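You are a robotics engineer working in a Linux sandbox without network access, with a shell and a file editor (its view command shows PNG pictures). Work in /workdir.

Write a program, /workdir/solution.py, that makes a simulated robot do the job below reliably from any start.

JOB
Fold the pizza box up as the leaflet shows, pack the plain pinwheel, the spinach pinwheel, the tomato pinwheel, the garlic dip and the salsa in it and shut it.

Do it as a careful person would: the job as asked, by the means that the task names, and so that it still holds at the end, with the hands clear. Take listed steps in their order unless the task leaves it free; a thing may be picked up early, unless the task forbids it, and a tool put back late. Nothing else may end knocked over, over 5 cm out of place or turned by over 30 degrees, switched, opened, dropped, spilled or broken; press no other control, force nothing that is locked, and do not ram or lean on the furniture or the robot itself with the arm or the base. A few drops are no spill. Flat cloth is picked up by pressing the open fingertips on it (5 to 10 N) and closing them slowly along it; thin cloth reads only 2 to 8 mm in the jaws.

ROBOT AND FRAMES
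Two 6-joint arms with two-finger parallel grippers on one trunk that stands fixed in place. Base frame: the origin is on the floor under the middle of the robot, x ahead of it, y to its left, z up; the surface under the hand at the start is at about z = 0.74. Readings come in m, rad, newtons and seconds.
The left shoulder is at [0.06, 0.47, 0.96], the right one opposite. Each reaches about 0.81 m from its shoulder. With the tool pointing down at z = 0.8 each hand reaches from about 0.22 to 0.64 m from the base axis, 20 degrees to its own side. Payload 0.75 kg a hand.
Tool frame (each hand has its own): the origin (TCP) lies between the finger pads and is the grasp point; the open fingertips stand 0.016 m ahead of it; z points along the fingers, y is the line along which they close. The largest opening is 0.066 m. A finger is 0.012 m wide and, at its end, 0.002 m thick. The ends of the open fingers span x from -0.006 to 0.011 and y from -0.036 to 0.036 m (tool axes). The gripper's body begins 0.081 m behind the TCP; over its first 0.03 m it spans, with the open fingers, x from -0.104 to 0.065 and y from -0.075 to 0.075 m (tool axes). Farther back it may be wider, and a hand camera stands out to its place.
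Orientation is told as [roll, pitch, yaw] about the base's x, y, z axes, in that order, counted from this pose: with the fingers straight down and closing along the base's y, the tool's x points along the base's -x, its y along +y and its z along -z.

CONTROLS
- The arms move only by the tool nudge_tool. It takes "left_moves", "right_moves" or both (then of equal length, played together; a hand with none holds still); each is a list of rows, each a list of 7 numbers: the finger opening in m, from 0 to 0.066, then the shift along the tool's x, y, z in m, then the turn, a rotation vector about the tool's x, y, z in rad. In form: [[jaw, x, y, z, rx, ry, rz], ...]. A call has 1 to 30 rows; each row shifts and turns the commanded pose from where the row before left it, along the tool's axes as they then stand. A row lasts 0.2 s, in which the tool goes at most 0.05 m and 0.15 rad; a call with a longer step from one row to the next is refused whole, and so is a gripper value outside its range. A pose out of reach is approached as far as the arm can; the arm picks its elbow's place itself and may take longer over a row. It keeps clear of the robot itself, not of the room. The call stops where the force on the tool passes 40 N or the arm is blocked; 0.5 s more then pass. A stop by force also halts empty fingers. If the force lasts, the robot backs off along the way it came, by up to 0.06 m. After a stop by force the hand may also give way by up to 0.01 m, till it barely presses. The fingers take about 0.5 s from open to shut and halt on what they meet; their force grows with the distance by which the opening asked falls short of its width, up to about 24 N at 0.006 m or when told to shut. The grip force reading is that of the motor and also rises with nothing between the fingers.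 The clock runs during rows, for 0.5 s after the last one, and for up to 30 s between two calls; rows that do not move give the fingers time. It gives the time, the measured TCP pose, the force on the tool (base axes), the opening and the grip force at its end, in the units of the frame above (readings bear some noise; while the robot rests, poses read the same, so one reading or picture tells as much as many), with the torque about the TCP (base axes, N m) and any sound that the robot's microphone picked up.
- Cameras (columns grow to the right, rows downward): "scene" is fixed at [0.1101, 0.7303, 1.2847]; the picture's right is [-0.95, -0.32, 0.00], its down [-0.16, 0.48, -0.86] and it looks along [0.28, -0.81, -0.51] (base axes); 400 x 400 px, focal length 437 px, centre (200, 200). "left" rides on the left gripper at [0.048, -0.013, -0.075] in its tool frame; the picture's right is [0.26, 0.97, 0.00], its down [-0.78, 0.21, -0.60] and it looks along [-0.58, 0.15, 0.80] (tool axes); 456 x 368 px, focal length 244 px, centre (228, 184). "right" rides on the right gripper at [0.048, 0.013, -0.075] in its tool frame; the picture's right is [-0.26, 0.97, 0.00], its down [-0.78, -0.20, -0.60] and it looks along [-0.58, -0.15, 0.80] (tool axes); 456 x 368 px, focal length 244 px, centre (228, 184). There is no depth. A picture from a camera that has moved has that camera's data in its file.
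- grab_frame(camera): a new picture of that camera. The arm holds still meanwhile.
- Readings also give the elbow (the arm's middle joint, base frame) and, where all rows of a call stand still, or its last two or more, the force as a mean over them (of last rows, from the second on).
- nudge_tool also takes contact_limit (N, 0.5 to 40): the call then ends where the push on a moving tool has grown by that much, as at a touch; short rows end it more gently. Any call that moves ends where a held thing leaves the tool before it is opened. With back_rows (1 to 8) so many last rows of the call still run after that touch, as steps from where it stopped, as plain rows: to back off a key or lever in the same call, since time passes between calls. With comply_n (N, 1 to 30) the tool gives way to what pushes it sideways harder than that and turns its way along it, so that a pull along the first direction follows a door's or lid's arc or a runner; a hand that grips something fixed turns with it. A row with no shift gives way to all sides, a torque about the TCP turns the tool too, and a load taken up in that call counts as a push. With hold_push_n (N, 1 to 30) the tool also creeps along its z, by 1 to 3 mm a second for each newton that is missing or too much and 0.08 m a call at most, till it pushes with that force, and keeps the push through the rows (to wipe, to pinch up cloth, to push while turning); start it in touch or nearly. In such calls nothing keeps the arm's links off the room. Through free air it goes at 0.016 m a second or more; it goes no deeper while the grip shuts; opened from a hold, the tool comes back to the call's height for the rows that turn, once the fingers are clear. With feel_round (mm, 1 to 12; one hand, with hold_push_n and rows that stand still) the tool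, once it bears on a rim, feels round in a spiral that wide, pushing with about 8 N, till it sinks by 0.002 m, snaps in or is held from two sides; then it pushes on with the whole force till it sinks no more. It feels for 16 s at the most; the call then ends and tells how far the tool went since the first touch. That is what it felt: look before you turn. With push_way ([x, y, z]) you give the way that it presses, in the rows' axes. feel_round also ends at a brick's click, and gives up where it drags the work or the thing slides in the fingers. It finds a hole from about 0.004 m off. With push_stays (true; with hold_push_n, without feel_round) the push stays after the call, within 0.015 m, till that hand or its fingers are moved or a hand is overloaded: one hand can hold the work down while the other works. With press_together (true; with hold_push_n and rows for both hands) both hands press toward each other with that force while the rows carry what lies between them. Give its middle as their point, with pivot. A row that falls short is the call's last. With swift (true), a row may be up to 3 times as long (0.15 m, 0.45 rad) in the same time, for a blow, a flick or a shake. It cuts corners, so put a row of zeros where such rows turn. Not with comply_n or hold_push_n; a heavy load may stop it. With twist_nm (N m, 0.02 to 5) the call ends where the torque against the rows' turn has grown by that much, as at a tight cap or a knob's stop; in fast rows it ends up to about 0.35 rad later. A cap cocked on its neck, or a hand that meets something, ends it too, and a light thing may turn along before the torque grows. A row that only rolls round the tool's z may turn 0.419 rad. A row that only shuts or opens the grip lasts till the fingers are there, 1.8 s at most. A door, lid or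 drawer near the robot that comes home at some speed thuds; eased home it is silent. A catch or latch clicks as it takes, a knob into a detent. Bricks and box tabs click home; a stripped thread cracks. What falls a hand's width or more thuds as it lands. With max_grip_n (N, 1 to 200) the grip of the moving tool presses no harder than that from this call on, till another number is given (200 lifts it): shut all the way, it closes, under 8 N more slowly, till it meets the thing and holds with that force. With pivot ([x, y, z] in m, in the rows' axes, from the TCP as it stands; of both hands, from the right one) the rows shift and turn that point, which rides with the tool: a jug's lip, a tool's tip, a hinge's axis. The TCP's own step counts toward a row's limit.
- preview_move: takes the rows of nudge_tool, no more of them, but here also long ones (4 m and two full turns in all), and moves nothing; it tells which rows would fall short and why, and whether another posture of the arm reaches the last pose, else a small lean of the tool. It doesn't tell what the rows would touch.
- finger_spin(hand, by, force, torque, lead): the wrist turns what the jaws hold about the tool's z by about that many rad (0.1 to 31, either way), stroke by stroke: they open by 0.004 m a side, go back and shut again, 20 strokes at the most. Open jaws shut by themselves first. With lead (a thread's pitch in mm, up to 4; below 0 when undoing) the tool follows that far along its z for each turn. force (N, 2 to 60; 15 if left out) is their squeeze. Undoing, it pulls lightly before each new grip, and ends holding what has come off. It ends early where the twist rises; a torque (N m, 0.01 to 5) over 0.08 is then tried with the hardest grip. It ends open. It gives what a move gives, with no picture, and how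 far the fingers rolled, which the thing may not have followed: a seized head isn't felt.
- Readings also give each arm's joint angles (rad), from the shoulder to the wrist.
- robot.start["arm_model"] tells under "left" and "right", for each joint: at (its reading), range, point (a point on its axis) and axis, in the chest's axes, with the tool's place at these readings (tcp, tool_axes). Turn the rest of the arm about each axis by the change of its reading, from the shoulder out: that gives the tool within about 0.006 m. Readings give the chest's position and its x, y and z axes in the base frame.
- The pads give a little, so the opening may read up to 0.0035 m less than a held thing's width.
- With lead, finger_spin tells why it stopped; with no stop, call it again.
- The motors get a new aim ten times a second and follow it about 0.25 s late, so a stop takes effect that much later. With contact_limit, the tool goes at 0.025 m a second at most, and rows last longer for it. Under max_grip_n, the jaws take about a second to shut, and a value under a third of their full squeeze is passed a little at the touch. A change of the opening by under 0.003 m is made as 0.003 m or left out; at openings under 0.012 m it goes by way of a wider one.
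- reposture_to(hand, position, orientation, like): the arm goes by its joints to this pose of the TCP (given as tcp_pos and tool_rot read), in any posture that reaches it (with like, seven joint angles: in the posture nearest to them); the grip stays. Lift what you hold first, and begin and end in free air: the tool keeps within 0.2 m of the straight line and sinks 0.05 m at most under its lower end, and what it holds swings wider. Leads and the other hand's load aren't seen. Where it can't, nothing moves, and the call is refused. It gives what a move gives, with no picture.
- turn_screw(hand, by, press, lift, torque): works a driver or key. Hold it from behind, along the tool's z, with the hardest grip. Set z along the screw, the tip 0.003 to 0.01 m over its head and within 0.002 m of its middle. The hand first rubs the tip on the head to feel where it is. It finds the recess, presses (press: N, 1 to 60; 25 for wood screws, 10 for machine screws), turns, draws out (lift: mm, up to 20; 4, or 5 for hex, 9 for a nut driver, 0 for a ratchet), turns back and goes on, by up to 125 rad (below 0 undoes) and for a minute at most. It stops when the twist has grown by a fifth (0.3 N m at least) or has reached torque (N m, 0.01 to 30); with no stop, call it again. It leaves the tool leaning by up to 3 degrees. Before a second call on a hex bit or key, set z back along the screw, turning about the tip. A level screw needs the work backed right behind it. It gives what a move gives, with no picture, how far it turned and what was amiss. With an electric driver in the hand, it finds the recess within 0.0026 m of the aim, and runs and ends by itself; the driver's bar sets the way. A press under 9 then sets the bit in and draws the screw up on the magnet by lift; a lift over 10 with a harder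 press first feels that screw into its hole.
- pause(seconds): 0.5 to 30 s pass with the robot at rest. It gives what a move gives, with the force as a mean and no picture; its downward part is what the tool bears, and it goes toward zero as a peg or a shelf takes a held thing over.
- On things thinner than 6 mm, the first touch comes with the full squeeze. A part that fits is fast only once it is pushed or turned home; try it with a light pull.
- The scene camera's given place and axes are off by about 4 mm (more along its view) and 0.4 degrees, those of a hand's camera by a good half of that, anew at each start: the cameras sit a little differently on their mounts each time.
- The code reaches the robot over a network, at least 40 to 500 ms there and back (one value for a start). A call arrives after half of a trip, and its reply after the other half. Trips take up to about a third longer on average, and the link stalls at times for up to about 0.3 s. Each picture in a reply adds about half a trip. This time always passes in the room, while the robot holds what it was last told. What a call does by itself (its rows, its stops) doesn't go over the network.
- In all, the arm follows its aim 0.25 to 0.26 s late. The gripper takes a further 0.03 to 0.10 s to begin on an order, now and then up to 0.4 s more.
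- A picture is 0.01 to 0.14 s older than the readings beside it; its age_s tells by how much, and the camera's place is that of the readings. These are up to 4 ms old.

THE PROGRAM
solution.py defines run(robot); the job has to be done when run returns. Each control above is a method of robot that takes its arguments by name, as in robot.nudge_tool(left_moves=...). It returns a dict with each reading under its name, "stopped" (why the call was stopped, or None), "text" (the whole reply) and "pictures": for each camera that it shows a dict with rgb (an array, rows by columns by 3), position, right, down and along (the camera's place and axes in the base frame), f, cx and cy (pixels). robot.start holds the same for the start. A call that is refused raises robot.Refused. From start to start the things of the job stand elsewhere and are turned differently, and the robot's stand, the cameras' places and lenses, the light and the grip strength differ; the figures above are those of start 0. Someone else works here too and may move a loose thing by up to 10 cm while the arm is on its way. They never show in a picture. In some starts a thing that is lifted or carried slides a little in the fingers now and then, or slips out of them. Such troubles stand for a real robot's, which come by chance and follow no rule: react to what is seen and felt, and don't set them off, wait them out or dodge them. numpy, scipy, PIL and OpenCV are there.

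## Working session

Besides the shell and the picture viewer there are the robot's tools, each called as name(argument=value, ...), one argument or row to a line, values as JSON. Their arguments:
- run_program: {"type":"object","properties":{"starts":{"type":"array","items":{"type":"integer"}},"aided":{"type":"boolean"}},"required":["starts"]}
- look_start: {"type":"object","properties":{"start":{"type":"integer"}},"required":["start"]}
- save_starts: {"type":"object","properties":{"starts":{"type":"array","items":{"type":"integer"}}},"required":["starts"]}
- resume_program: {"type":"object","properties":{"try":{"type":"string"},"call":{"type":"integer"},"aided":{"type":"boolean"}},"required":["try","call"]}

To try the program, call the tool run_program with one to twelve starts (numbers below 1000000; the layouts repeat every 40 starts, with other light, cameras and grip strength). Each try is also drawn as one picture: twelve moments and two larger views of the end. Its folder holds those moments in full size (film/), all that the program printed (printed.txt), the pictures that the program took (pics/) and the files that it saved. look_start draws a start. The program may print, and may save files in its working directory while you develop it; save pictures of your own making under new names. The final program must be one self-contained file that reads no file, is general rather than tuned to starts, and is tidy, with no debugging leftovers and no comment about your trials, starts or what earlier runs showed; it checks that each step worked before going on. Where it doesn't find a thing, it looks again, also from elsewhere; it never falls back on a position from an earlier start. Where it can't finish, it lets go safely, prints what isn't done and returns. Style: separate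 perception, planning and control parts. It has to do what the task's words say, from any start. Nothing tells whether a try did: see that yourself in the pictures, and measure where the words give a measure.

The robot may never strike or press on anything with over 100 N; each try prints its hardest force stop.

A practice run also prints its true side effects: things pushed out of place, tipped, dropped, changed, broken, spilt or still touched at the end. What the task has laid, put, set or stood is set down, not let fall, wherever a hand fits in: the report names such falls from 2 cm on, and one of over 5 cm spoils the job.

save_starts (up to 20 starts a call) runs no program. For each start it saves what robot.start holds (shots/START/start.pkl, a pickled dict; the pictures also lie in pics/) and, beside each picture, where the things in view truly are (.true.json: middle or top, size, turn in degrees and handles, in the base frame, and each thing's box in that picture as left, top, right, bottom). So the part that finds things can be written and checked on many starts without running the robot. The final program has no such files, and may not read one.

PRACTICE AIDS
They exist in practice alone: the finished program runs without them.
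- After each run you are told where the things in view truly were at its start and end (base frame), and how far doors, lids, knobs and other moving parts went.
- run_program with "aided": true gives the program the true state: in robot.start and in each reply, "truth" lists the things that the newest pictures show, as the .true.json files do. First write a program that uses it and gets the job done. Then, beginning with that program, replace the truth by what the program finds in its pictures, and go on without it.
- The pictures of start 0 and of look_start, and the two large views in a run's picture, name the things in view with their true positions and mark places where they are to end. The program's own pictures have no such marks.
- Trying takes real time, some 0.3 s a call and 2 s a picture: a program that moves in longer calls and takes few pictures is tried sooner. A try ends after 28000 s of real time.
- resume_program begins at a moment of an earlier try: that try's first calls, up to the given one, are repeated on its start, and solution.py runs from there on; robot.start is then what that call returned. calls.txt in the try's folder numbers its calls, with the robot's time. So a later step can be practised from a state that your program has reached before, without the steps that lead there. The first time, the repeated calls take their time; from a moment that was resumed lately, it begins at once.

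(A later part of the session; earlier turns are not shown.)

```bash
cd /workdir; for d in runs/082_start*; do echo "== $d $(grep -c FORCED $d/out.txt) forced"; grep -hE "trying again|TROUBLE|passed its limit|^END|NOWAY" $d/out.txt | cut -c1-110 | uniq -c | head -8; done; sed -n '5,60p' runs/082_start26/out.txt | cut -c1-120
```

```text
== runs/082_start203 2 forced
      1 END [381 -106 7.0d] BW=88 L=94 FL=86 FBE=90 FWi=88 NBE=90 NWi=88
== runs/082_start207 2 forced
      1 fold the near side up: the fingers missed the card; trying again
      1 END [377 -103 2.2d] BW=87 L=92 FL=87 FBE=90 FWi=88 NBE=89 NWi=88
== runs/082_start26 1 forced
     21 fold the near side up: the fingers missed the card; trying again
      1 TROUBLE Trouble('could not fold the near side up')
== runs/082_start268 2 forced
      1 END [372 -105 3.0d] BW=88 L=94 FL=86 FBE=89 FWi=88 NBE=89 NWi=88
== runs/082_start270 2 forced
      1 END [370 -118 6.8d] BW=89 L=93 FL=87 FBE=90 FWi=88 NBE=90 NWi=88
== runs/082_start275 2 forced
      1 END [382 -105 6.0d] BW=88 L=94 FL=86 FBE=89 FWi=88 NBE=89 NWi=88
== runs/082_start276 2 forced
      1 END [369 -104 -1.0d] BW=88 L=94 FL=86 FBE=89 FWi=88 NBE=89 NWi=88
== runs/082_start38 2 forced
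      1 END [378 -100 1.0d] BW=89 L=92 FL=88 FBE=90 FWi=88 NBE=90 NWi=88
FORCED relift
63 == edge_lift[near back ear, 1, 0]  spare 14 t=146 [397 -95 16.1d] NBE=20
72 == handling[(near back ear, 40, -4, 1, -12, 47), bend]  spare 14 t=170 [399 -91 15.5d] NBE=37
fold the near side up: the fingers missed the card; trying again
80 == handling[(near back ear, 40, -4, 1, -12, 47), bend]  spare 14 t=185 [396 -90 14.1d] NBE=37
fold the near side up: the fingers missed the card; trying again
88 == handling[(near back ear, 40, -4, 1, -12, 47), bend]  spare 14 t=201 [392 -88 12.8d] NBE=37
fold the near side up: the fingers missed the card; trying again
98 == handling[(near back ear, 40, -4, 1, -3, 47), slide]  spare 14 t=221 [389 -86 11.5d] NBE=37
fold the near side up: the fingers missed the card; trying again
106   #33 r diff m136 s15.6 z1 err 20 -104 -5.5d 
109 == handling[(near back ear, 40, -4, 1, -3, 47), slide]  spare 14 t=239 [385 -85 10.2d] NBE=37
fold the near side up: the fingers missed the card; trying again
117   #37 r diff m173 s10.3 z2 err 16 -115 -3.5d 
120 == handling[(near back ear, 40, -4, 1, -3, 47), slide]  spare 14 t=256 [382 -84 9.0d] NBE=37
fold the near side up: the fingers missed the card; trying again
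128   #41 r diff m77 s16.8 z3 err 4 -101 -0.2d NBE=37+4~2
131 == handling[(near back ear, 40, -4, 1, -3, 47), slide]  spare 14 t=275 [387 -79 4.5d] NBE=37
fold the near side up: the fingers missed the card; trying again
139   #45 r diff m44 s9.9 z1 err 15 -123 3.4d 
142 == handling[(near back ear, 40, -4, 1, -3, 47), slide]  spare 14 t=297 [389 -77 2.4d] NBE=37
fold the near side up: the fingers missed the card; trying again
150   #49 r diff m103 s8.1 z1 err 12 -118 2.8d 
153 == handling[(near back ear, 40, -4, 1, -3, 47), slide]  spare 14 t=318 [388 -76 1.7d] NBE=37
fold the near side up: the fingers missed the card; trying again
162   #53 r diff m93 s7.8 z3 err -2 -102 -2.8d 
165 == handling[(near back ear, 40, -4, 1, -3, 47), slide]  spare 11 t=344 [387 -75 1.0d] NBE=37
fold the near side up: the fingers missed the card; trying again
173   #57 r diff m152 s11.7 z3 err 2 -104 -0.8d 
176 == handling[(near back ear, 40, -4, 1, -3, 47), slide]  spare 9 t=362 [387 -74 0.4d] NBE=37
fold the near side up: the fingers missed the card; trying again
184   #61 r diff m46 s9.4 z0 err 16 -127 -1.3d 
185   #62 r diff* m136 s6.3 z1 err 13 -179 0.0d NBE=37-5~2
190 == handling[(near back ear, 40, -4, 1, -3, 47), slide]  spare 7 t=397 [387 -73 -0.0d] NBE=37
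fold the near side up: the fingers missed the card; trying again
198   #66 r diff m120 s6.5 z1 err 7 -117 3.8d 
201 == handling[(near back ear, 40, -4, 1, -3, 47), slide]  spare 5 t=419 [387 -72 -0.4d] NBE=37
fold the near side up: the fingers missed the card; trying again
209   #70 r diff m106 s9.4 z1 err 7 -124 2.3d 
212 == handling[(near back ear, 40, -4, 1, -3, 47), slide]  spare 1 t=440 [386 -72 -1.2d] NBE=37
fold the near side up: the fingers missed the card; trying again
220   #74 r diff m53 s10.0 z0 err 4 -130 3.7d 
223 == handling[(near back ear, 40, -4, 1, -3, 47), slide]  spare -0 t=463 [386 -71 -1.7d] NBE=37
fold the near side up: the fingers missed the card; trying again
231   #78 r diff m70 s9.1 z2 err 4 -103 2.7d 
234 == drag[(0, -90, 1.3), 0, -90]  spare 14 t=485 [386 -71 -2.3d] NBE=37
241 == handling[(near back ear, 40, -4, 1, -3, 47), bend]  spare 9 t=520 [412 -165 -6.4d] NBE=37
fold the near side up: the fingers missed the card; trying again
251 == handling[(near back ear, 40, -4, 1, -3, 47), bend]  spare 9 t=540 [420 -151 -8.9d] NBE=37
fold the near side up: the fingers missed the card; trying again
259 == handling[(near back ear, 40, -4, 1, -3, 47), bend]  spare 8 t=557 [428 -138 -11.6d] NBE=37
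fold the near side up: the fingers missed the card; trying again
267 == handling[(near back ear, 40, -4, 1, -3, 47), bend]  spare 9 t=572 [437 -124 -14.1d] NBE=37
fold the near side up: the fingers missed the card; trying again
275 == handling[(near back ear, 40, -4, 1, -3, 47), bend]  spare 10 t=590 [448 -112 -17.4d] NBE=37
fold the near side up: the fingers missed the card; trying again
```

```bash
cd /workdir && for d in runs/082_start*; do echo -n "${d##*start}: "; grep -A3 FORCED $d/out.txt | grep -E "== " | grep -oE "== [a-z_]+\[\(?[a-z]+ [a-z]+|[FN]BE=[1-9][0-9]" | tr '\n' ' ' | sed 's/== //g; s/edge_lift/lift/g; s/handling/h/g'; echo; done; grep -B1 -A1 "missed" runs/082_start207/out.txt | cut -c1-140; grep -n "self.pinch(" -B2 src/f_job.py | cut -c1-150; grep -n "^def carrying" -A12 src/c_plan3.py
```

```text
203: h[(far back FBE=21 h[(far back FBE=23 lift[far side FBE=24 lift[near back NBE=16 h[(near back NBE=29 lift[near side NBE=29 
207: h[(far back FBE=21 h[(far back FBE=23 lift[far side FBE=24 lift[near back NBE=19 h[(near back NBE=30 
26: lift[near back NBE=20 h[(near back NBE=37 
268: h[(near back NBE=19 h[(near back NBE=22 lift[near side NBE=24 lift[far back FBE=19 h[(far back FBE=28 lift[far side FBE=28 
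270: lift[far back FBE=19 h[(far back FBE=27 h[(far back FBE=27 h[(far side NBE=20 h[(near back NBE=20 lift[near side NBE=23 
275: lift[far back FBE=18 h[(far back FBE=27 lift[far side FBE=27 lift[near back NBE=15 h[(near back NBE=25 lift[near side NBE=26 
276: h[(near back NBE=15 h[(near back NBE=23 lift[near side NBE=24 lift[far back FBE=18 h[(far back FBE=27 lift[far side FBE=27 
38: h[(near back NBE=19 h[(near back NBE=23 lift[near side NBE=25 lift[far back FBE=18 h[(far back FBE=27 lift[far side FBE=27 
156 == handling[(near back ear, 40, -4, 1, -3, 47), bend]  spare 9 t=358 [391 -198 -3.1d] FS=84 FFE=-8 FBE=-3 NBE=30
fold the near side up: the fingers missed the card; trying again
164 == handling[(near back ear, 40, -4, 1, -3, 47), bend]  spare 8 t=370 [405 -181 -7.5d] FS=84 FFE=-8 FBE=-3 NBE=22
104-    def handle(self, action, creases, seconds=0.0, slip=9, or_else=()):
105-        with self.doing(action, slip, creases, or_else) as (arm, plan):
106:            self.pinch(arm, plan["near"])
--
115-            self.lead(arm, plan["near"][:-1])
116-            arm.settle(1.2)
117:            self.pinch(arm, plan["near"][-1:])
--
125-        """The front wall is held lightly and pressed on afterwards, since the strain works its tabs loose."""
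126-        with self.doing(tipping_back(), 9, {"back wall": 10, "lid": 8}) as (arm, plan):
127:            self.pinch(arm, plan["near"], 20)
--
134-    def tip_forward(self):
135-        with self.doing(tipping_forward(), 8, {"front wall": 8, "wall top": 2, "inner wall": 2}) as (arm, plan):
136:            self.pinch(arm, plan["near"])
145:def carrying(box, place):
146-    grasps = wall_grasps("front wall") if box.angles["inner wall"] > 80 else []
147-    for side in SIDES:
148-        if box.angles[side + " side"] > 55:
149-            grasps += wall_grasps(side + " side", max(84, box.angles[side + " side"]))
150-        elif box.angles[side + " back ear"] > 12:
151-            grasps += slanting_ear_grasps(side)
152-    return pinching(grasps, partial(slide, place))
153-
154-
155-def dragging(box, place):
156-    return Action([partial(drag, (u, v, CARD / 2), lean, heading, place)
157-                   for v in (-90, -170, 0) for u in (0, 50, -50) for lean, heading in ((0, -90), (20, -120))])
```

```bash
cd /workdir && wc -l src/*.py && cat src/c_plan2.py
```

```text
   246 src/a_model.py
   652 src/b_see.py
   317 src/c_plan.py
   285 src/c_plan2.py
   157 src/c_plan3.py
   193 src/d_arm.py
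   200 src/e_work.py
   525 src/f_job.py
  2575 total


# ---- what a hand does to the box -----------------------------------------------------
# Each function here turns some choices and the box as it is into a Plan.

class Plan:
    """One hand's moves for one action, in named parts. `contact` is the hand's pose when it takes
    hold of `panel`, `result` is the box as it should be afterwards, and `close` are solids that
    the fingers may come within a few millimetres of."""

    def __init__(self, hand, panel, contact, result, close=(), **parts):
        self.hand, self.panel, self.contact, self.result, self.parts = hand, panel, contact, result, parts
        self.close, self.samples = close, []
        jaw = max(step.jaw or 0 for part in parts.values() for step in part)
        for part in parts.values():
            for k, step in enumerate(part):
                jaw = jaw if step.jaw is None else step.jaw
                if k % 4 == 0 or k == len(part) - 1:
                    self.samples.append(step._replace(jaw=jaw))
        self.start = self.samples[0]

    def __getitem__(self, part):
        return self.parts[part]


def sprung_back(angle):
    """The angle that a crease keeps when it has been held at `angle` for some seconds."""
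    return float(np.clip(0.64 * (angle - 11.5), 0, 85))


def edge_lift(name, flip, along, box):
    """One finger presses the card down just inside a crease while the other drags the panel's edge up."""
    crease, angle, length = box.crease(name), box.angles[name], PANELS[name].length
    inner = max(-12, length - 62.3)
    width, level = length * np.cos(np.radians(angle)) - inner, -1.8
    first = level if angle < 5 else 1

    def at(up, lean, opening, jaw=None, newtons=0):
        return Step(at_crease(crease, inner, along, up + CARD / 2, 90 + lean, flip, offset=opening / 2),
                    jaw, down(newtons, flip * 10))

    return Plan("right", name, at(0, level, OPEN).pose, box.bent({name: angle + 12}),
                near=[at(55, level, OPEN, OPEN), at(8 + length * np.sin(np.radians(angle)), level, OPEN)],
                press=[at(4, level, OPEN), at(0, level, OPEN), at(0, level, OPEN, None, 11), at(0, level, OPEN, None, 22)]
                + ([at(0, first, width + 3, width + 3, 22)] if angle >= 5 else []),
                shut=[at(0, first, width, 0, 22)],
                work=[at(0, lean, width, None, 22 - lean / 3.5) for lean in (*steps(first, 12, 2), *steps(12, 42, 3.5))],
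                leave=[at(1, 25, OPEN, OPEN), at(35, 17, OPEN)])


def squeeze_up(name, flip, along, box):
    """One finger presses the floor down while the other pushes a slanting wall upright; both then bend it further."""
    crease = box.crease(name)

    def at(up, jaw, newtons=0):
        return Step(at_crease(crease, -10, along, up + CARD / 2, 90, flip, offset=jaw / 2), jaw, down(newtons, flip * jaw / 3))

    def held(angle):
        return Step(shift(z=np.interp(angle, (90, 110), (4, 18))) @ on_panel(crease, angle, 4, along, flip))

    return Plan("right", name, at(0, OPEN).pose, box.bent({name: 57}),
                near=[at(up, OPEN) for up in (70, 14, 5, 0, 0)] + [at(0, OPEN, newtons) for newtons in (7, 14, 20)],
                shut=[at(0, jaw, 20) for jaw in steps(OPEN, 16, 5)] + [at(1, 16), held(90)._replace(jaw=0)],
                work=[held(angle) for angle in (*steps(90, 132, 4), *steps(132, 90, 7))],
                leave=[at(2, 50), at(70, OPEN)])


Grasp = namedtuple("Grasp", "panel out along flip skew angle", defaults=(0.0, None))
SCOOP = 47
DOUBLE_WALL = 6.9


def handling(grasp, course, box, push=FREE):
    """The right hand pinches a panel, which thereby takes the grasp's angle if it has one, and
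    leads the box through the shapes of a course: there, and back to where the card is slack."""
    name, extra = grasp.panel, DOUBLE_WALL * (grasp.panel == "front wall")
    grip = shift(z=extra / 2) @ on_panel(np.eye(4), 0, grasp.out, grasp.along, grasp.flip, grasp.skew)
    held = box if grasp.angle is None else box.bent({name: grasp.angle})
    there, back, result = course(held)
    contact = held.frame(name) @ grip
    if grasp.angle == SCOOP:
        length = PANELS[name].length
        near = [Step(at_crease(box.crease(name), out, grasp.along, up, 50, grasp.flip, grasp.skew, offset=-15), 30)
                for out, up in ((length + 38, 50), (length + 14, 7), (length + 9, 5), (length - 15, 4.5))] + [Step(contact, 12)]
        result = result.bent({name: max(box.angles[name], sprung_back(SCOOP))})
    else:
        entry = pose(contact[:3, :3], (box.frame(name) @ grip)[:3, 3])
        near = [Step(entry @ shift(z=-70), 38 + extra, box=box), Step(entry), Step(contact, 15 + extra)]
    there = [Step(shape.frame(name) @ grip, None, push * min(1, k / 3), shape) for k, shape in enumerate(there)]
    back = [Step(shape.frame(name) @ grip, None, push * (1 - k / len(back)), shape) for k, shape in enumerate(back, 1)]
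    last = (there + back)[-1].pose
    return Plan("right", name, contact, result, near=near, work=there, back=back,
                leave=[Step(last, 28 + extra), Step(last @ shift(z=-55))])


def morph(box, angles, most=5):
    """The shapes on the way from a box's own angles to some others."""
    widest = max(abs(angle - box.angles[name]) for name, angle in angles.items())
    return [box.bent({name: box.angles[name] + k * (angle - box.angles[name]) for name, angle in angles.items()})
            for k in steps(0, 1, most / max(widest, 1e-6))]


def slide(place, box):
    shapes = [box.placed(blend(box.floor, place, k)) for k in steps(0, 1, 0.1)]
    return shapes, [], shapes[-1]


def bend(tops, box):
    slack = {name: max(sprung_back(top - 4), min(box.angles[name], top + 11.5)) for name, top in tops.items()}
    return morph(box, tops), morph(box.bent(tops), slack, 8), box.bent(slack)


def wing_bend(wing, box):
    """A wing is let go from beyond upright, since friction then leaves it a little further in."""
    return morph(box, {wing: 146.6}), morph(box.bent({wing: 146.6}), {wing: 97}, 8), box.bent({wing: 85})


def tip(name, top, slack, box):
    """The box is tipped up about one of the floor's creases, whose panel stays on the table."""
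    crease = box.crease(name)

    def shape(tilt, angle):
        return box.bent({name: angle}).placed(crease @ turn(Y, tilt) @ inverse(crease) @ box.floor)

    return ([shape(tilt, max(tilt, box.angles[name])) for tilt in steps(0, top, 4)],
            [shape(tilt, max(tilt, slack)) for tilt in steps(top, 0, 5)], box.bent({name: slack}))


def hold_down(hand, spot, lean, heading, jaw, box, newtons=21):
    """Both fingertips press on a spot of the box; the hand's back leans to the side `heading` degrees from the box's u."""
    contact = box.floor @ shift(*spot) @ turn(Z, heading + 180) @ turn(Y, -lean) @ DOWN @ shift(x=-8.2 if lean else 0)
    return Plan(hand, "floor", contact, box,
                near=[Step(shift(z=75) @ contact, jaw, box=box), Step(shift(z=12) @ contact), Step(contact, box=box)]
                + [Step(contact, None, down(newtons * k)) for k in (0, 0.35, 0.7, 1)],
                leave=[Step(contact, None, down(newtons * k)) for k in (0.6, 0.3, 0)]
                + [Step(shift(z=z) @ contact) for z in (3, 7)] + [Step(shift(z=30) @ contact @ shift(z=-60))])


def drag(spot, lean, heading, place, box):
    """Both fingertips press on the card and take it along over the table."""
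    hold = hold_down("right", spot, lean, heading, OPEN, box, 16)
    work = [Step(shape.floor @ inverse(box.floor) @ hold.contact, None, down(16), shape) for shape in slide(place, box)[0]]
    return Plan("right", "floor", hold.contact, box.placed(place), near=hold["near"], work=work,
                leave=[Step(work[-1].pose), Step(shift(z=60) @ work[-1].pose)])


ROLLED = {"front wall": 89.5, "wall top": 86, "inner wall": 94}
UPRIGHT = {f"{side} {part}": 89.5 for side in SIDES for part in ("side", "front ear")}


def tab_moves(along, flip, skew, box):
    """The fingers take both walls higher up, so that friction can draw the inner one down."""
    def at(z, jaw, newtons=0):
        return Step(at_crease(box.crease("front wall"), -3, along, z, 90, flip, skew), jaw, down(newtons))

    return dict(regrip=[at(3.5, 15), at(15, 15)], draw=[at(15, 0, newtons) for newtons in (8, 12, 16, 20)],
                leave=[at(10, 30), Step(at(10, 30).pose @ shift(z=-70))])


def tab_seat(along, flip, skew, box):
    moves = tab_moves(along, flip, skew, box)
    low = moves["regrip"][0].pose
    return Plan("right", "front wall", low, box.bent({**ROLLED, **UPRIGHT}),
                near=[Step(low @ shift(z=-80), 44), Step(low @ shift(z=-15)), Step(low)], **moves)


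def roll_over(along, flip, skew, box):
    """One finger pushes the front wall up and the inner wall over, presses close to the crease till
    the ears have drawn the sides upright, and takes the inner wall down. The other finger has come to
    lie outside the front wall by then, and both squeeze the tabs along the floor into their slots."""
    crease, (wall0, top0, inner0) = box.crease("front wall"), (box.angles[name] for name in ROLLED)
    curl0 = top0 + inner0

    def place(x, z, rise, jaw, lean, push):
        return Step(at_crease(crease, x, along, z, rise, flip, lean, offset=jaw / 2), jaw, push)

    def at(wall, curl, out, newtons=0.0, away=0.0):
        bent = max(inner0 + min(13, (curl - curl0) / 2), curl - 95)
        shape = box.bent({"front wall": wall, "wall top": curl - bent, "inner wall": bent})
        inner, heading = inverse(crease) @ shape.frame("inner wall"), wall + curl
        x, _, z = apply(inner, np.array([out, 0, -CARD / 2 - away - np.interp(heading, (90, 150), (7, 2))]) * MM) / MM
        rise = np.interp(heading, (60, 140, 180, 205, 230), (48, 55, 68, 78, 90))
        behind = np.interp(heading, (120, 190, 220), (14, 9, 2.5)) + 49 * np.cos(np.radians(wall))
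        jaw = np.clip((behind - x) / np.sin(np.radians(rise)), 4, OPEN)
        level = np.interp(heading, (150, 165, 200, 225), (1, 0, 0.5, 0))
        return place(x, z, rise, jaw, skew * np.interp(heading, (60, 200), (0.3, 1)),
                     pushing(crease[:3, :3] @ inner[:3, 2] * newtons * [level, level, 1], flip * jaw / 2))

    bow = max(20, curl0 + 10)
    rising = [at(wall0 + k * (91 - wall0), curl0 + k * (bow - curl0), 37, 5 * k * k) for k in steps(0, 1, 0.1)]
    sinking = [place(-36, z, 90, 38, skew, down(newtons, flip * 19)) for z, newtons in ((14, 5), (7, 4), (3.5, 4))]
    shut = [place(2 - jaw, 3.5, 90, jaw, skew, down(2, flip * jaw / 2)) for jaw in steps(38, 9, 4)]
    return Plan("left", "inner wall", at(wall0, curl0, 37).pose, box.bent({**ROLLED, **UPRIGHT}),
                near=[at(wall0, curl0, out, 0, away) for out, away in ((80, 12), (48, 12), (37, 4))] + rising,
                work=[at(91, curl, 37, 5) for curl in steps(bow, max(bow, 62), 11)],
                press=[at(*mark) for mark in ((89, 70, 31, 7), (88, 78, 25, 9), (88, 86, 20, 11), (88, 94, 17, 13),
                                              (88, 100, 16, 15), (89, 104, 16, 15), (89, 104, 16, 15))],
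                curl=[at(*mark) for mark in ((89, 108, 22, 11), (89, 114, 28, 9), (89, 122, 33, 8), (89, 135, 37, 7))],
                sink=sinking, shut=shut, **tab_moves(along, flip, skew, box))


SHUT = {"back wall": 88.5, "lid": 92.5, "flap": 90, "far wing": 88, "near wing": 88}


def lid_push(shut, across, skew, box):
    """Both fingertips push the lid from behind: first at its far end, then near its crease, so
    that the back wall is upright before the lid bends over it. To `shut` it, they go on from there."""
    wall, lid = box.angles["back wall"], box.angles["lid"]

    def at(wall, lid, away=0.0, newtons=0.0):
        shape, slope = box.bent({"back wall": wall, "lid": lid}), wall + lid
        out = np.interp(slope, (15, 28, 40, 62, 85, 125, 165), (170, 150, 150, 110, 48, 55, 66))
        rise = np.interp(slope, (35, 62, 90, 130, 168), (8, 22, 42, 56, 62))
        x, _, z = apply(inverse(box.crease("back wall")) @ shape.frame("lid"), np.array([out, 0, -CARD / 2 - away]) * MM) / MM
        hand = at_crease(box.crease("back wall"), x, across, z, rise, 1, skew * np.cos(np.radians(rise))) @ turn(Z, -90)
        push = shape.frame("lid")[:3, 2] * newtons + box.floor[:3, 1] * min(newtons, 3) * 0.3
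        return Step(hand @ shift(x=1.3), 50, pushing(push), shape)

    upright, near = max(lid, 20), [Step(at(wall, lid, 12).pose @ shift(z=-50), 50, box=box), at(wall, lid, 12)]
    work = [at(wall + k * (91 - wall), lid + k * (upright - lid), newtons=2 * k) for k in steps(0, 1, 0.07)]
    if shut:
        return Plan("right", "lid", at(wall, lid).pose, box.bent(SHUT), near=near,
                    work=work + [at(90, angle, newtons=np.interp(angle, (30, 54), (2, 3.2))) for angle in steps(upright, 54, 3)],
                    hover=[at(90, angle, newtons=np.interp(angle, (54, 70), (3.2, 4))) for angle in steps(54, 72, 3)],
                    enter=[at(90, 77, newtons=5), at(90, 82, newtons=7)], sink=[at(90, 86, newtons=8)],
                    home=[at(90, 90, newtons=9), at(90, 90, newtons=20)],
                    leave=[at(90, 90, newtons=newtons) for newtons in (12, 6, 3, 0, 0)]
                    + [at(90, 90, away) for away in (2, 4, 7, 11, 30)] + [Step(at(90, 90, 70).pose @ shift(z=-40))])
    rest = {"back wall": 41, "lid": max(lid, 10)}
    back = [at(91 + k * (rest["back wall"] - 91), upright + k * (rest["lid"] - upright)) for k in steps(0, 1, 0.1)]
    return Plan("right", "lid", at(wall, lid).pose, box.bent(rest), near=near, work=work, back=back,
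                leave=[Step(back[-1].pose @ shift(z=-60))])


CARRY_HEIGHT = 70


def round_disc(foot, heading, lean):
    """The left hand with its pads on either side of a disc; its fingers point `heading` degrees off the way from its shoulder."""
    above = pose(position=foot + Z * (HEIGHT / 2 + 3) * MM)
    return above @ turn(Z, heading) @ pose(leaning("left", foot, lean)[:3, :3]) @ shift(*-HELD)


def walls(box):
    return box_blocks(box, CARD / 2)[1:]


def pick_up(heading, lean, beside, foot, box):
    """The left hand takes a disc from between other things."""
    contact = round_disc(foot, heading, lean)
    above = shift(z=CARRY_HEIGHT) @ contact
    in_box = np.abs(apply(inverse(box.floor), foot)[:2]).max() < 0.1
    way_in = [above @ shift(z=-25), shift(z=35) @ contact] if in_box else [contact @ shift(z=-70), contact @ shift(z=-25)]
    return Plan("left", "floor", contact, box, beside + walls(box),
                near=[Step(way_in[0], OPEN), Step(way_in[1]), Step(contact)], leave=[Step(above)])


def set_down(spot, heading, lean, beside, box):
    """The left hand lowers the disc that it holds onto a spot of the box's floor."""
    contact = round_disc(apply(box.floor, np.array([*spot, CARD / 2]) * MM), heading, lean)
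    above = shift(z=CARRY_HEIGHT) @ contact
    return Plan("left", "floor", contact, box, beside + walls(box),
                near=[Step(above), Step(shift(z=30) @ contact), Step(contact)], leave=[Step(contact, 58), Step(above)])


def topple(face, heading, lean, beside, box):
    """The left fingertips push over a disc that stands on its edge, so that this face comes to lie on top."""
    def at(out, up=0):
        place = face[:3, 3] + (face[:3, 2] * out + Z * (11 + up)) * MM
        return Step(pose(position=place) @ turn(Z, heading) @ pose(leaning("left", place, lean)[:3, :3]), 0)

    return Plan("left", "floor", at(0).pose, box, beside + walls(box),
                near=[at(38, 70), at(38), at(0), at(-28)], leave=[at(-28, 70)])


def flap_tuck(across, lean, box):
    """The left fingertips keep the box from sliding away, and later push the flap in over the front wall."""
    def at(v, z, newtons=0.0):
        hand = box.floor @ shift(across, v, z) @ turn(Z, -90) @ turn(Y, -lean) @ DOWN @ shift(x=1.3)
        return Step(hand, 44, pushing(-box.floor[:3, 1] * newtons))

    return Plan("left", "floor", at(88, 61).pose, box,
                near=[at(160, 95), at(114, 42), at(105, 40)],
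                work=[at(115, 42), at(115, 61), at(102, 61), at(93, 61, 1), at(85, 61, 2)],
                ease=[at(93, 61, 1)], leave=[at(118, 64), at(165, 105)])
```

```bash
cd /workdir && cat src/f_job.py
```

```text
# ======================================================================================
# THE JOB
# ======================================================================================

GENTLE_GRIP = 4                  # newtons, well under what dents food
PACKING_PLACE = 0.375, -0.1, 0   # where both hands reach the box best once its walls stand
SPRUNG_OPEN = {"front wall": 53, "wall top": 50, "inner wall": 45}
AJAR = {"back wall": 70, "lid": 55}
STANDING = 76                    # degrees from which a wing or the flap finds its way into the box


class Hands(Workplace):
    """Carries out actions on the box."""

    holding = None

    def approach(self, option, hand):
        """Brings a hand to the start of its moves, and returns them as planned after a last look from there."""
        arm = self.arms[hand]
        for attempt in range(3):
            plan = option(self.box)
            misses = self.tracker.misses(hand, plan.contact, plan.panel)
            if self.tracker.doubt(misses) > 2.5:
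                self.study(arm, [plan.contact], misses, 1.5, tries=2)
                plan = option(self.box)
            self.go(arm, plan.start.pose, plan.start.jaw)
            if self.box_is_elsewhere(arm):
                raise Trouble("the box is not where it was")
            fresh = option(self.box)
            sure = self.tracker.doubt(misses) < 2.5 + attempt
            if sure and np.linalg.norm((fresh.contact - plan.contact)[:3, 3]) < 0.012:
                return fresh
        raise Trouble("the box does not keep its place")

    @contextmanager
    def doing(self, action, slip, creases, or_else=()):
        """Gets the hands ready for an action, and afterwards frees them and takes over its expected result."""
        spare, option, hold = self.room.choose(action, self.box)
        if spare < TOO_TIGHT:
            raise Trouble("there is no room for the hands")
        arm = self.arms[option(self.box).hand]
        other = self.arms[OTHER[arm.hand]]
        self.park(arm if hold else other)
        try:
            if hold:
                self.holding = self.approach(hold, other.hand)
                self.lead(other, self.holding["near"])
                other.relent()
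            plan = self.approach(option, arm.hand)
            try:
                yield arm, plan
                self.lead(arm, plan["leave"], max_grip_n=200)
            except Trouble:
                slip = max(slip, 15)
                self.back_off(arm)
                raise
            finally:
                unchanged = {name: angle for name, angle in self.box.angles.items() if abs(plan.result.angles[name] - angle) > 22}
                self.tracker.expect(plan.result, slip, creases, or_else or unchanged)
        finally:
            self.end_hold()

    def end_hold(self):
        holding, self.holding = self.holding, None
        if holding:
            self.arms[holding.hand].follow(holding["leave"])

    @staticmethod
    def lead(arm, way, **options):
        if not arm.follow(way, **options):
            raise Trouble(f"the {arm.hand} hand was stopped")

    def back_off(self, arm):
        """Opens the fingers and draws the hand back. If it is caught, the other hand lets the box go."""
        for _ in range(3):
            arm.move(jaw=np.clip(arm.width + 14, 24, OPEN), max_grip_n=200)
            if arm.move(arm.aim @ shift(z=-50)):
                return
            self.end_hold()

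    def pinch(self, arm, way, newtons=200):
        self.lead(arm, way)
        arm.grip(newtons)
        if arm.width < 0.3:
            raise Trouble("the fingers missed the card")

    def lift(self, name):
        with self.doing(lifting(name), 6, {name: 9}) as (arm, plan):
            self.lead(arm, plan["near"])
            arm.settle(1.2 if self.box.angles[name] < 5 else 3)
            self.lead(arm, plan["press"])
            self.lead(arm, plan["shut"], max_grip_n=5 if "ear" in name else 8)
            self.lead(arm, plan["work"])

    def squeeze(self, name):
        with self.doing(squeezing(name), 8, {name: 10, name.replace("side", "back ear"): 6}) as (arm, plan):
            self.lead(arm, plan["near"])
            self.lead(arm, plan["shut"], max_grip_n=200)
            arm.grip()
            self.lead(arm, plan["work"])

    def handle(self, action, creases, seconds=0.0, slip=9, or_else=()):
        with self.doing(action, slip, creases, or_else) as (arm, plan):
            self.pinch(arm, plan["near"])
            self.lead(arm, plan["work"])
            if seconds:
                arm.wait(seconds)
            self.lead(arm, plan["back"])

    def bend_wing(self, wing, held=True):
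        """Bends a wing as far as the gripper's body lets it. True if the card has not pried the jaws apart."""
        with self.doing(overbending_wing(wing, held), 9, {wing: 8, "back wall": 3, "lid": 3}) as (arm, plan):
            self.lead(arm, plan["near"][:-1])
            arm.settle(1.2)
            self.pinch(arm, plan["near"][-1:])
            self.lead(arm, plan["work"])
            arm.wait(15)
            firm = arm.width < CARD + 0.5
            self.lead(arm, plan["back"])
            return firm

    def tip_back(self):
        """The front wall is held lightly and pressed on afterwards, since the strain works its tabs loose."""
        with self.doing(tipping_back(), 9, {"back wall": 10, "lid": 8}) as (arm, plan):
            self.pinch(arm, plan["near"], 20)
            self.lead(arm, plan["work"])
            arm.wait(10)
            self.lead(arm, plan["back"])
        with suppress(Trouble):
            self.press(pressing_wall_top(), 1)

    def tip_forward(self):
        with self.doing(tipping_forward(), 8, {"front wall": 8, "wall top": 2, "inner wall": 2}) as (arm, plan):
            self.pinch(arm, plan["near"])
            self.lead(arm, plan["work"])
            arm.wait(10)
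            half = len(plan["back"]) // 2
            self.lead(arm, plan["back"][:half])
            self.end_hold()
            self.lead(arm, plan["back"][half:])

    def roll(self):
        with self.doing(rolling_over(), 4, {"front wall": 1.5}, SPRUNG_OPEN) as (arm, plan):
            self.lead(arm, plan["near"])
            arm.insist(plan["work"], 6)
            if arm.insist(plan["press"], 14)[2] < -6:
                raise Trouble("the ears do not give way")
            arm.insist(plan["curl"], 5)
            for step in plan["sink"] + plan["shut"]:
                self.lead(arm, [step])
            self._latch(arm, plan)

    def seat_tabs(self):
        with self.doing(seating_tabs(), 4, {"front wall": 1.5}, SPRUNG_OPEN) as (arm, plan):
            self.lead(arm, plan["near"])
            self._latch(arm, plan)

    def _latch(self, arm, plan):
        """A hard squeeze brings the tabs over their slots, and a light one draws them down till they click."""
        for newtons in (5, 9, 12):
            arm.grip()
            if arm.width < 11:
                break
            arm.move(push=down(newtons))
        else:
            raise Trouble("the inner wall does not go home")
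        for force in (8, 11, 11):
            if self.clicks:
                break
            self.lead(arm, plan["regrip"], max_grip_n=200)
            arm.grip()
            arm.grip(force)
            for step in plan["draw"]:
                if not self.clicks and arm.pose[2, 3] > TABLE + 6 * MM:
                    self.lead(arm, [step])
            arm.move(arm.pose)

    def press(self, action, seconds, creases=()):
        """Presses on the box, and tells how many millimetres above their aim the fingertips have stayed."""
        with self.doing(action, 2, creases) as (arm, plan):
            self.lead(arm, plan["near"])
            arm.wait(seconds)
            return (arm.pose - plan.contact)[2, 3] / MM

    def push_lid(self):
        with self.doing(pushing_lid(), 5, {"back wall": 7, "lid": 6}) as (arm, plan):
            self.lead(arm, plan["near"] + plan["work"])
            arm.wait(10)
            self.lead(arm, plan["back"])

    def push_lid_shut(self):
        """The lid is pushed over till it hovers above the front wall, the flap is tucked in, and the lid
        is pressed home. False if the wings have landed on the sides, and the lid has been let open again."""
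        with self.doing(pushing_lid(shut=True), 5, {"back wall": 4, "lid": 4, "flap": 3}, AJAR) as (arm, plan):
            self.lead(arm, plan["near"] + plan["work"])
            if (arm.aim - arm.pose)[:3, 3] @ plan["work"][-1].box.frame("lid")[:3, 2] > 4.5 * MM:
                plan.result = self.box.bent({"back wall": 41, "lid": 17})
                plan.parts["leave"] = [Step(step.pose) for step in (plan["near"] + plan["work"])[::-1]]
                return False
            self.lead(arm, plan["hover"])
            self.lead(self.left, self.holding["work"], pace=0.4)
            self.lead(arm, plan["enter"])
            self.lead(self.left, self.holding["ease"])
            self.lead(arm, plan["sink"])
            self.end_hold()
            self.lead(arm, plan["home"])
            arm.wait(5)
            return True

    def ferry(self, name):
        """Takes one of the goods to a free spot in the box and sets it down there."""
        arm = self.left
        taking, put = self._come_to(name)
        self.views_of_goods.clear()
        try:
            self.lead(arm, taking["near"][-1:], pace=0.5)
            if (arm.pose - arm.aim)[2, 3] > 7 * MM:
                raise Trouble(f"the fingers do not get down round the {name}")
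            arm.grip(GENTLE_GRIP)
            self._feel_for(name)
            self.lead(arm, taking["leave"], pace=0.6)
            self._feel_for(name)
            self.go(arm, put(self.box).start.pose)
            self._feel_for(name)
            if self.box_is_elsewhere(arm):
                raise Trouble("the box is not where it was")
            putting = put(self.box)
            self.lead(arm, putting["near"], pace=0.5)
            self._feel_for(name)
        except Trouble:
            self._put_back(taking)
            raise
        self.goods[name] = apply(putting.contact, HELD * MM) * [1, 1, 0] + Z * (TABLE + CARD * MM)
        self._let_go(putting["leave"])

    def _come_to(self, name):
        """Brings the open fingers just over one of the goods and sees on the way, and from there,
        that it has kept its place: (plan to take it, way to put it)."""
        arm = self.left
        for _ in range(6):
            foot = self.goods[name]
            take, put = ferrying(self.room, foot, self.others(name), self.tray, self.box)
            self.go(arm, take(foot, self.box).start.pose)
            if name not in self.spot(foot, 0.13):
                self.seek(name, foot)
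            elif np.linalg.norm(self.goods[name] - foot) < 0.012:
                taking = take(self.goods[name], self.box)
                self.lead(arm, taking["near"][:-1])
                arm.settle(2)
                if self.lies_at(self.goods[name]):
                    return taking, put
                self.lead(arm, taking["near"][:1])
                self.seek(name, foot)
        raise Trouble(f"the {name} does not keep its place")

    def _feel_for(self, name):
        self.left.loaded = 2 * RADIUS - 8 < self.left.width < 2 * RADIUS + 4
        if not self.left.loaded:
            raise Trouble(f"the {name} is not in the fingers")

    def _put_back(self, taking):
        arm = self.left
        if arm.loaded:
            with suppress(Trouble):
                self.go(arm, taking["leave"][0].pose)
            arm.move(shift(z=(taking.contact - arm.aim)[2, 3] / MM) @ arm.aim, pace=0.5)
        self._let_go([Step(arm.aim, 58), Step(shift(z=50) @ arm.aim)])

    def _let_go(self, way):
        self.left.loaded = False
        self.lead(self.left, way[:1] * 3)
        self.lead(self.left, way[1:], max_grip_n=200)

    def lay_flat(self, name):
        """Pushes one of the goods over if it has come to stand on its edge."""
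        face = self.on_edge(name)
        if face is not None:
            _, option, _ = self.room.choose(toppling(face, self.others(name)), self.box, TOO_TIGHT)
            if option:
                plan = option(self.box)
                self.go(self.left, plan.start.pose, 0)
                self.views_of_goods.clear()
                self.lead(self.left, plan["near"] + plan["leave"], pace=0.5)

    def shove(self, action):
        with self.doing(action, 15, {}) as (arm, plan):
            self.lead(arm, plan["near"])
            self.lead(arm, plan["work"], pace=0.7)

    def make_room(self, needs, liked):
        """Moves the box if the hands lack room for the coming actions, given as (action, crease angles)
        with the next one first; True if it did."""
        spares = [self.room.choose(action, self.box.bent(angles))[0] for action, angles in needs]
        room = self.room.room_for(self.box)
        first, least = spares[0], min(*spares, room + AMPLE / 2)
        if least > ENOUGH and room > 0:
            return False
        for moving, move in ((carrying, partial(self.handle, creases={})), (dragging, self.shove)):
            if moving(self.box, self.box.floor).options:
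                spare, place = self.room.place_for(needs, liked, self.box, partial(moving, self.box))
                if place is not None and min(first, room) > 0 and apart(place, self.box.floor) < 0.012:
                    return False
                if spare > max(least + 3, TOO_TIGHT) or spare > TOO_TIGHT > first:
                    move(moving(self.box, place))
                    return True
            if first > 0:
                break
        return len(needs) > 1 and first <= 0 and self.make_room(needs[:1], liked)


class Job(Hands):
    """The leaflet's steps. Each looks at what the box is like and does the next thing, till its goal is seen to be met."""

    def __init__(self, robot):
        super().__init__(robot)
        self.bends_owed = dict.fromkeys(WINGS, 3)      # tries that are left to bend each wing with a firm grip
        self.tried, self.in_order, self.lid_pressed, self.ear_tried = Counter(), False, False, False

    def achieve(self, step, creases, tries, goal):
        for attempt in range(tries):
            try:
                if attempt and creases:
                    self.check(self.right, creases)
                if step():
                    return
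            except Trouble as trouble:
                print(f"{goal}: {trouble}; trying again")
        raise Trouble(f"could not {goal}")

    def get_bearings(self):
        self.achieve(self.survey, (), 3, "find the blank and the tray")

    def raise_sides(self):
        def ease(side):
            ear = side + " back ear"
            return min(self.room.choose(lifting(ear), self.box)[0], self.room.choose(tilting(side), self.box.bent({ear: 20}))[0], 5)

        for side in sorted(SIDES, key=ease, reverse=True):
            self.achieve(partial(self._raise_side, side), [side + " side", side + " back ear"], 24, f"fold the {side} side up")

    def _raise_side(self, side):
        wall, ear = side + " side", side + " back ear"
        angle = self.box.angles[wall]
        if angle > 79:
            return True
        stages = [(lifting(ear), {}), (tilting(side), {ear: 20}), (lifting(wall), {wall: 20}),
                  (squeezing(wall), {wall: 32}), (overbending(wall), {wall: 62})]
        ear_ready = self.box.angles[ear] > (21 if self.ear_tried else 12)     # an ear that got away is lifted higher
        stage = 4 if angle > 48 else 3 if angle > 28 else 2 if angle > 12 else int(ear_ready)
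        self.ear_tried = stage == 1
        if self.make_room([(stages[stage][0], {})] + stages[stage + 1:], (0.37 - 0.02 * SIDES[side], -0.2, 0)):
            self.ear_tried = False
            return False
        if stage in (0, 2):
            self.lift(wall if stage else ear)
        elif stage == 1:
            self.handle(tilting(side), {wall: 8, ear: 5}, 8)
        elif stage == 3:
            self.squeeze(wall)
        else:
            self.handle(overbending(wall), {wall: 5, ear: 14, side + " front ear": 5}, 12)

    def turn_ears_in(self, end):
        for side in SIDES:
            self.achieve(partial(self._turn_ear_in, side, end), [f"{side} {end} ear"], 8, f"turn the {side} {end} ear in")

    def _turn_ear_in(self, side, end):
        ear = f"{side} {end} ear"
        if self.box.angles[ear] > 72:
            return True
        ears = [f"{side} {end} ear" for side in SIDES]
        liked = (0.36, -0.22, 0) if end == "front" else PACKING_PLACE
        if not self.make_room([(rolling(name), {}) for name in ears if self.box.angles[name] <= 72], liked):
            self.handle(rolling(ear), {ear: 6}, 10 if end == "front" else 4)

    def roll_front_wall(self):
        self.achieve(self._roll_front_wall, ["front wall", "inner wall"], 20, "roll the front wall over")

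    def _roll_front_wall(self):
        angles = self.box.angles
        if self.clicks:
            self.tracker.lock({**ROLLED, **UPRIGHT})
            self.press(pressing_wall_top(), 1)
            return True
        if angles["front wall"] > 80:      # nothing but its tabs can keep it so upright
            self.tracker.expect(self.box.bent(ROLLED), 2, {"wall top": 6, "inner wall": 6})
            self.press(pressing_wall_top(), 1)
            return None if self.clicks else self.seat_tabs()
        flat = angles["front wall"] < 14
        needs = [(tipping_forward(), {}), (rolling_over(), {"front wall": 25})] if flat else [(rolling_over(), {})]
        if not self.make_room(needs, (0.38, -0.15, 0)):
            return self.tip_forward() if flat else self.roll()

    def raise_lid_flaps(self):
        for name in (*WINGS, "flap"):
            self.achieve(partial(self._raise_lid_part, name), [name, "back wall", "lid"], 12, f"fold the {name} up")

    def _lid_needs(self, raised):
        angles, needs = self.box.angles, []
        for wing in WINGS:
            if angles[wing] < 45:
                needs += [(raising_wing(wing), raised), (overbending_wing(wing), {**raised, wing: 60})]
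            elif not self._stands(wing):
                needs += [(overbending_wing(wing), raised)]
        wings_up = {**raised, "far wing": 84, "near wing": 84}
        return needs + [(raising_flap(), wings_up), (pushing_lid(), {**wings_up, "flap": 84})] + self._packing_needs()

    @staticmethod
    def _packing_needs():
        opened = {"back wall": 41, "lid": 10, "flap": 84, "far wing": 84, "near wing": 84}
        return [(setting_down(SPOTS[0]), opened), (setting_down(SPOTS[-1]), opened), (pushing_lid(shut=True), opened)]

    def _lifts_lid(self, least):
        """If the lid slopes by less than some degrees, tips the box back to bend the back wall; True if it had to."""
        if self.box.angles["back wall"] + self.box.angles["lid"] > least:
            return False
        if not self.make_room([(tipping_back(), {})] + self._lid_needs({"back wall": 28, "lid": 0}), PACKING_PLACE):
            self.tip_back()
        return True

    def _stands(self, name):
        return self.box.angles[name] > STANDING and not self.bends_owed.get(name)

    def _raise_lid_part(self, name):
        if self._stands(name):
            return True
        needs, untouched = self._lid_needs({}), self.box.angles["far wing"] < 20
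        if self._lifts_lid(21 if untouched else 12) or self.make_room(needs, PACKING_PLACE):
            return False
        if self.room.choose(needs[0][0], self.box)[0] < TOO_TIGHT and self._lifts_lid(21):
            return False
        if name == "flap" or self.box.angles[name] < 45:
            self.handle(needs[0][0], {name: 8, "back wall": 3, "lid": 3}, 10 if name == "flap" else 1)
        else:
            self.bends_owed[name] = 0 if self.bend_wing(name) else max(self.bends_owed[name] - 1, 0)

    def raise_back_wall(self):
        self.achieve(self._raise_back_wall, ["back wall", "lid"], 7, "fold the back wall up")
        with suppress(Trouble):
            self.press(pressing_wall_top(), 1)

    def _raise_back_wall(self):
        if self.box.angles["back wall"] > 35:
            return True
        cramped = self.room.choose(pushing_lid(), self.box)[0] < TOO_TIGHT
        if not self._lifts_lid(20 if cramped else 8) and not self.make_room([(pushing_lid(), {})], PACKING_PLACE):
            self.push_lid()

    def pack(self):
        self.achieve(lambda: not self.make_room(self._packing_needs(), PACKING_PLACE), ["back wall"], 5, "make room for packing")
        self.park(self.right)
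        self.achieve(self._pack_next, (), 20, "pack the five things")

    def _pack_next(self):
        if not self.in_order:
            with suppress(Trouble):
                self.find_tray(self.tray[:3, 3])
            self.spot(self.tray[:3, 3], 0.2)
        if not self.in_order and self.tried:
            self.find_box(self.left)
            self.look_at(self.left, self.box.floor[:3, 3], (0.22, 0.34))
            self.spot(self.box.floor[:3, 3], 0.2)
        waiting = [name for name in GOODS if not (name in self.tried and name in self.goods and self.in_box(self.goods[name]))]
        if not waiting:
            return True
        name, self.in_order = waiting[0], False
        self.tried[name] += 1
        if self.tried[name] > 2:
            self.lay_flat(name)
        if self.tried[name] > 1 or name not in self.goods:
            self.seek(name, self.goods.get(name, self.tray[:3, 3]))
        self.ferry(name)
        self.seek(name, self.box.floor[:3, 3])
        self.in_order = True

    def shut(self):
        self.achieve(self._shut, ["back wall", "lid"], 16, "shut the lid")

    def _shut(self):
        slope, pressed, self.lid_pressed = self.box.angles["back wall"] + self.box.angles["lid"], self.lid_pressed, False
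        if pressed and slope > 177:
            return True
        if slope > 168:
            self.lid_pressed = self.press(pressing_lid(), 10, {"back wall": 3, "lid": 4}) < 10
        elif any(self.bends_owed.values()):
            wing = max(WINGS, key=self.bends_owed.get)
            if not self.make_room([(overbending_wing(wing, held=False), {})], PACKING_PLACE):
                self.bends_owed[wing] -= 1
                self.bend_wing(wing, held=False)
        elif not self.make_room([(pushing_lid(shut=True), {})], PACKING_PLACE) and not self.push_lid_shut():
            self.bends_owed = dict.fromkeys(WINGS, 1)

    def clear_hands(self):
        for arm in (self.left, self.right):
            for _ in range(3):
                try:
                    self.park(arm)
                    break
                except Trouble:
                    with suppress(Trouble):
                        self.back_off(arm)
                        arm.move(shift(z=40) @ arm.aim)


def run(robot):
    job = Job(robot)
    stages = [("find the blank and the tray", job.get_bearings),
              ("fold the sides up", job.raise_sides),
              ("turn the front ears in", partial(job.turn_ears_in, "front")),
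              ("roll the front wall over", job.roll_front_wall),
              ("turn the back ears in", partial(job.turn_ears_in, "back")),
              ("fold the lid's wings and flap up", job.raise_lid_flaps),
              ("fold the back wall up", job.raise_back_wall),
              ("pack the pinwheels and the dips", job.pack),
              ("shut the lid", job.shut)]
    try:
        while stages:
            stages[0][1]()
            print("Done:", stages.pop(0)[0])
    except Trouble as trouble:
        print(f"Stopped: {trouble}. Not done: {'; '.join(name for name, _ in stages)}.")
    finally:
        job.clear_hands()
```

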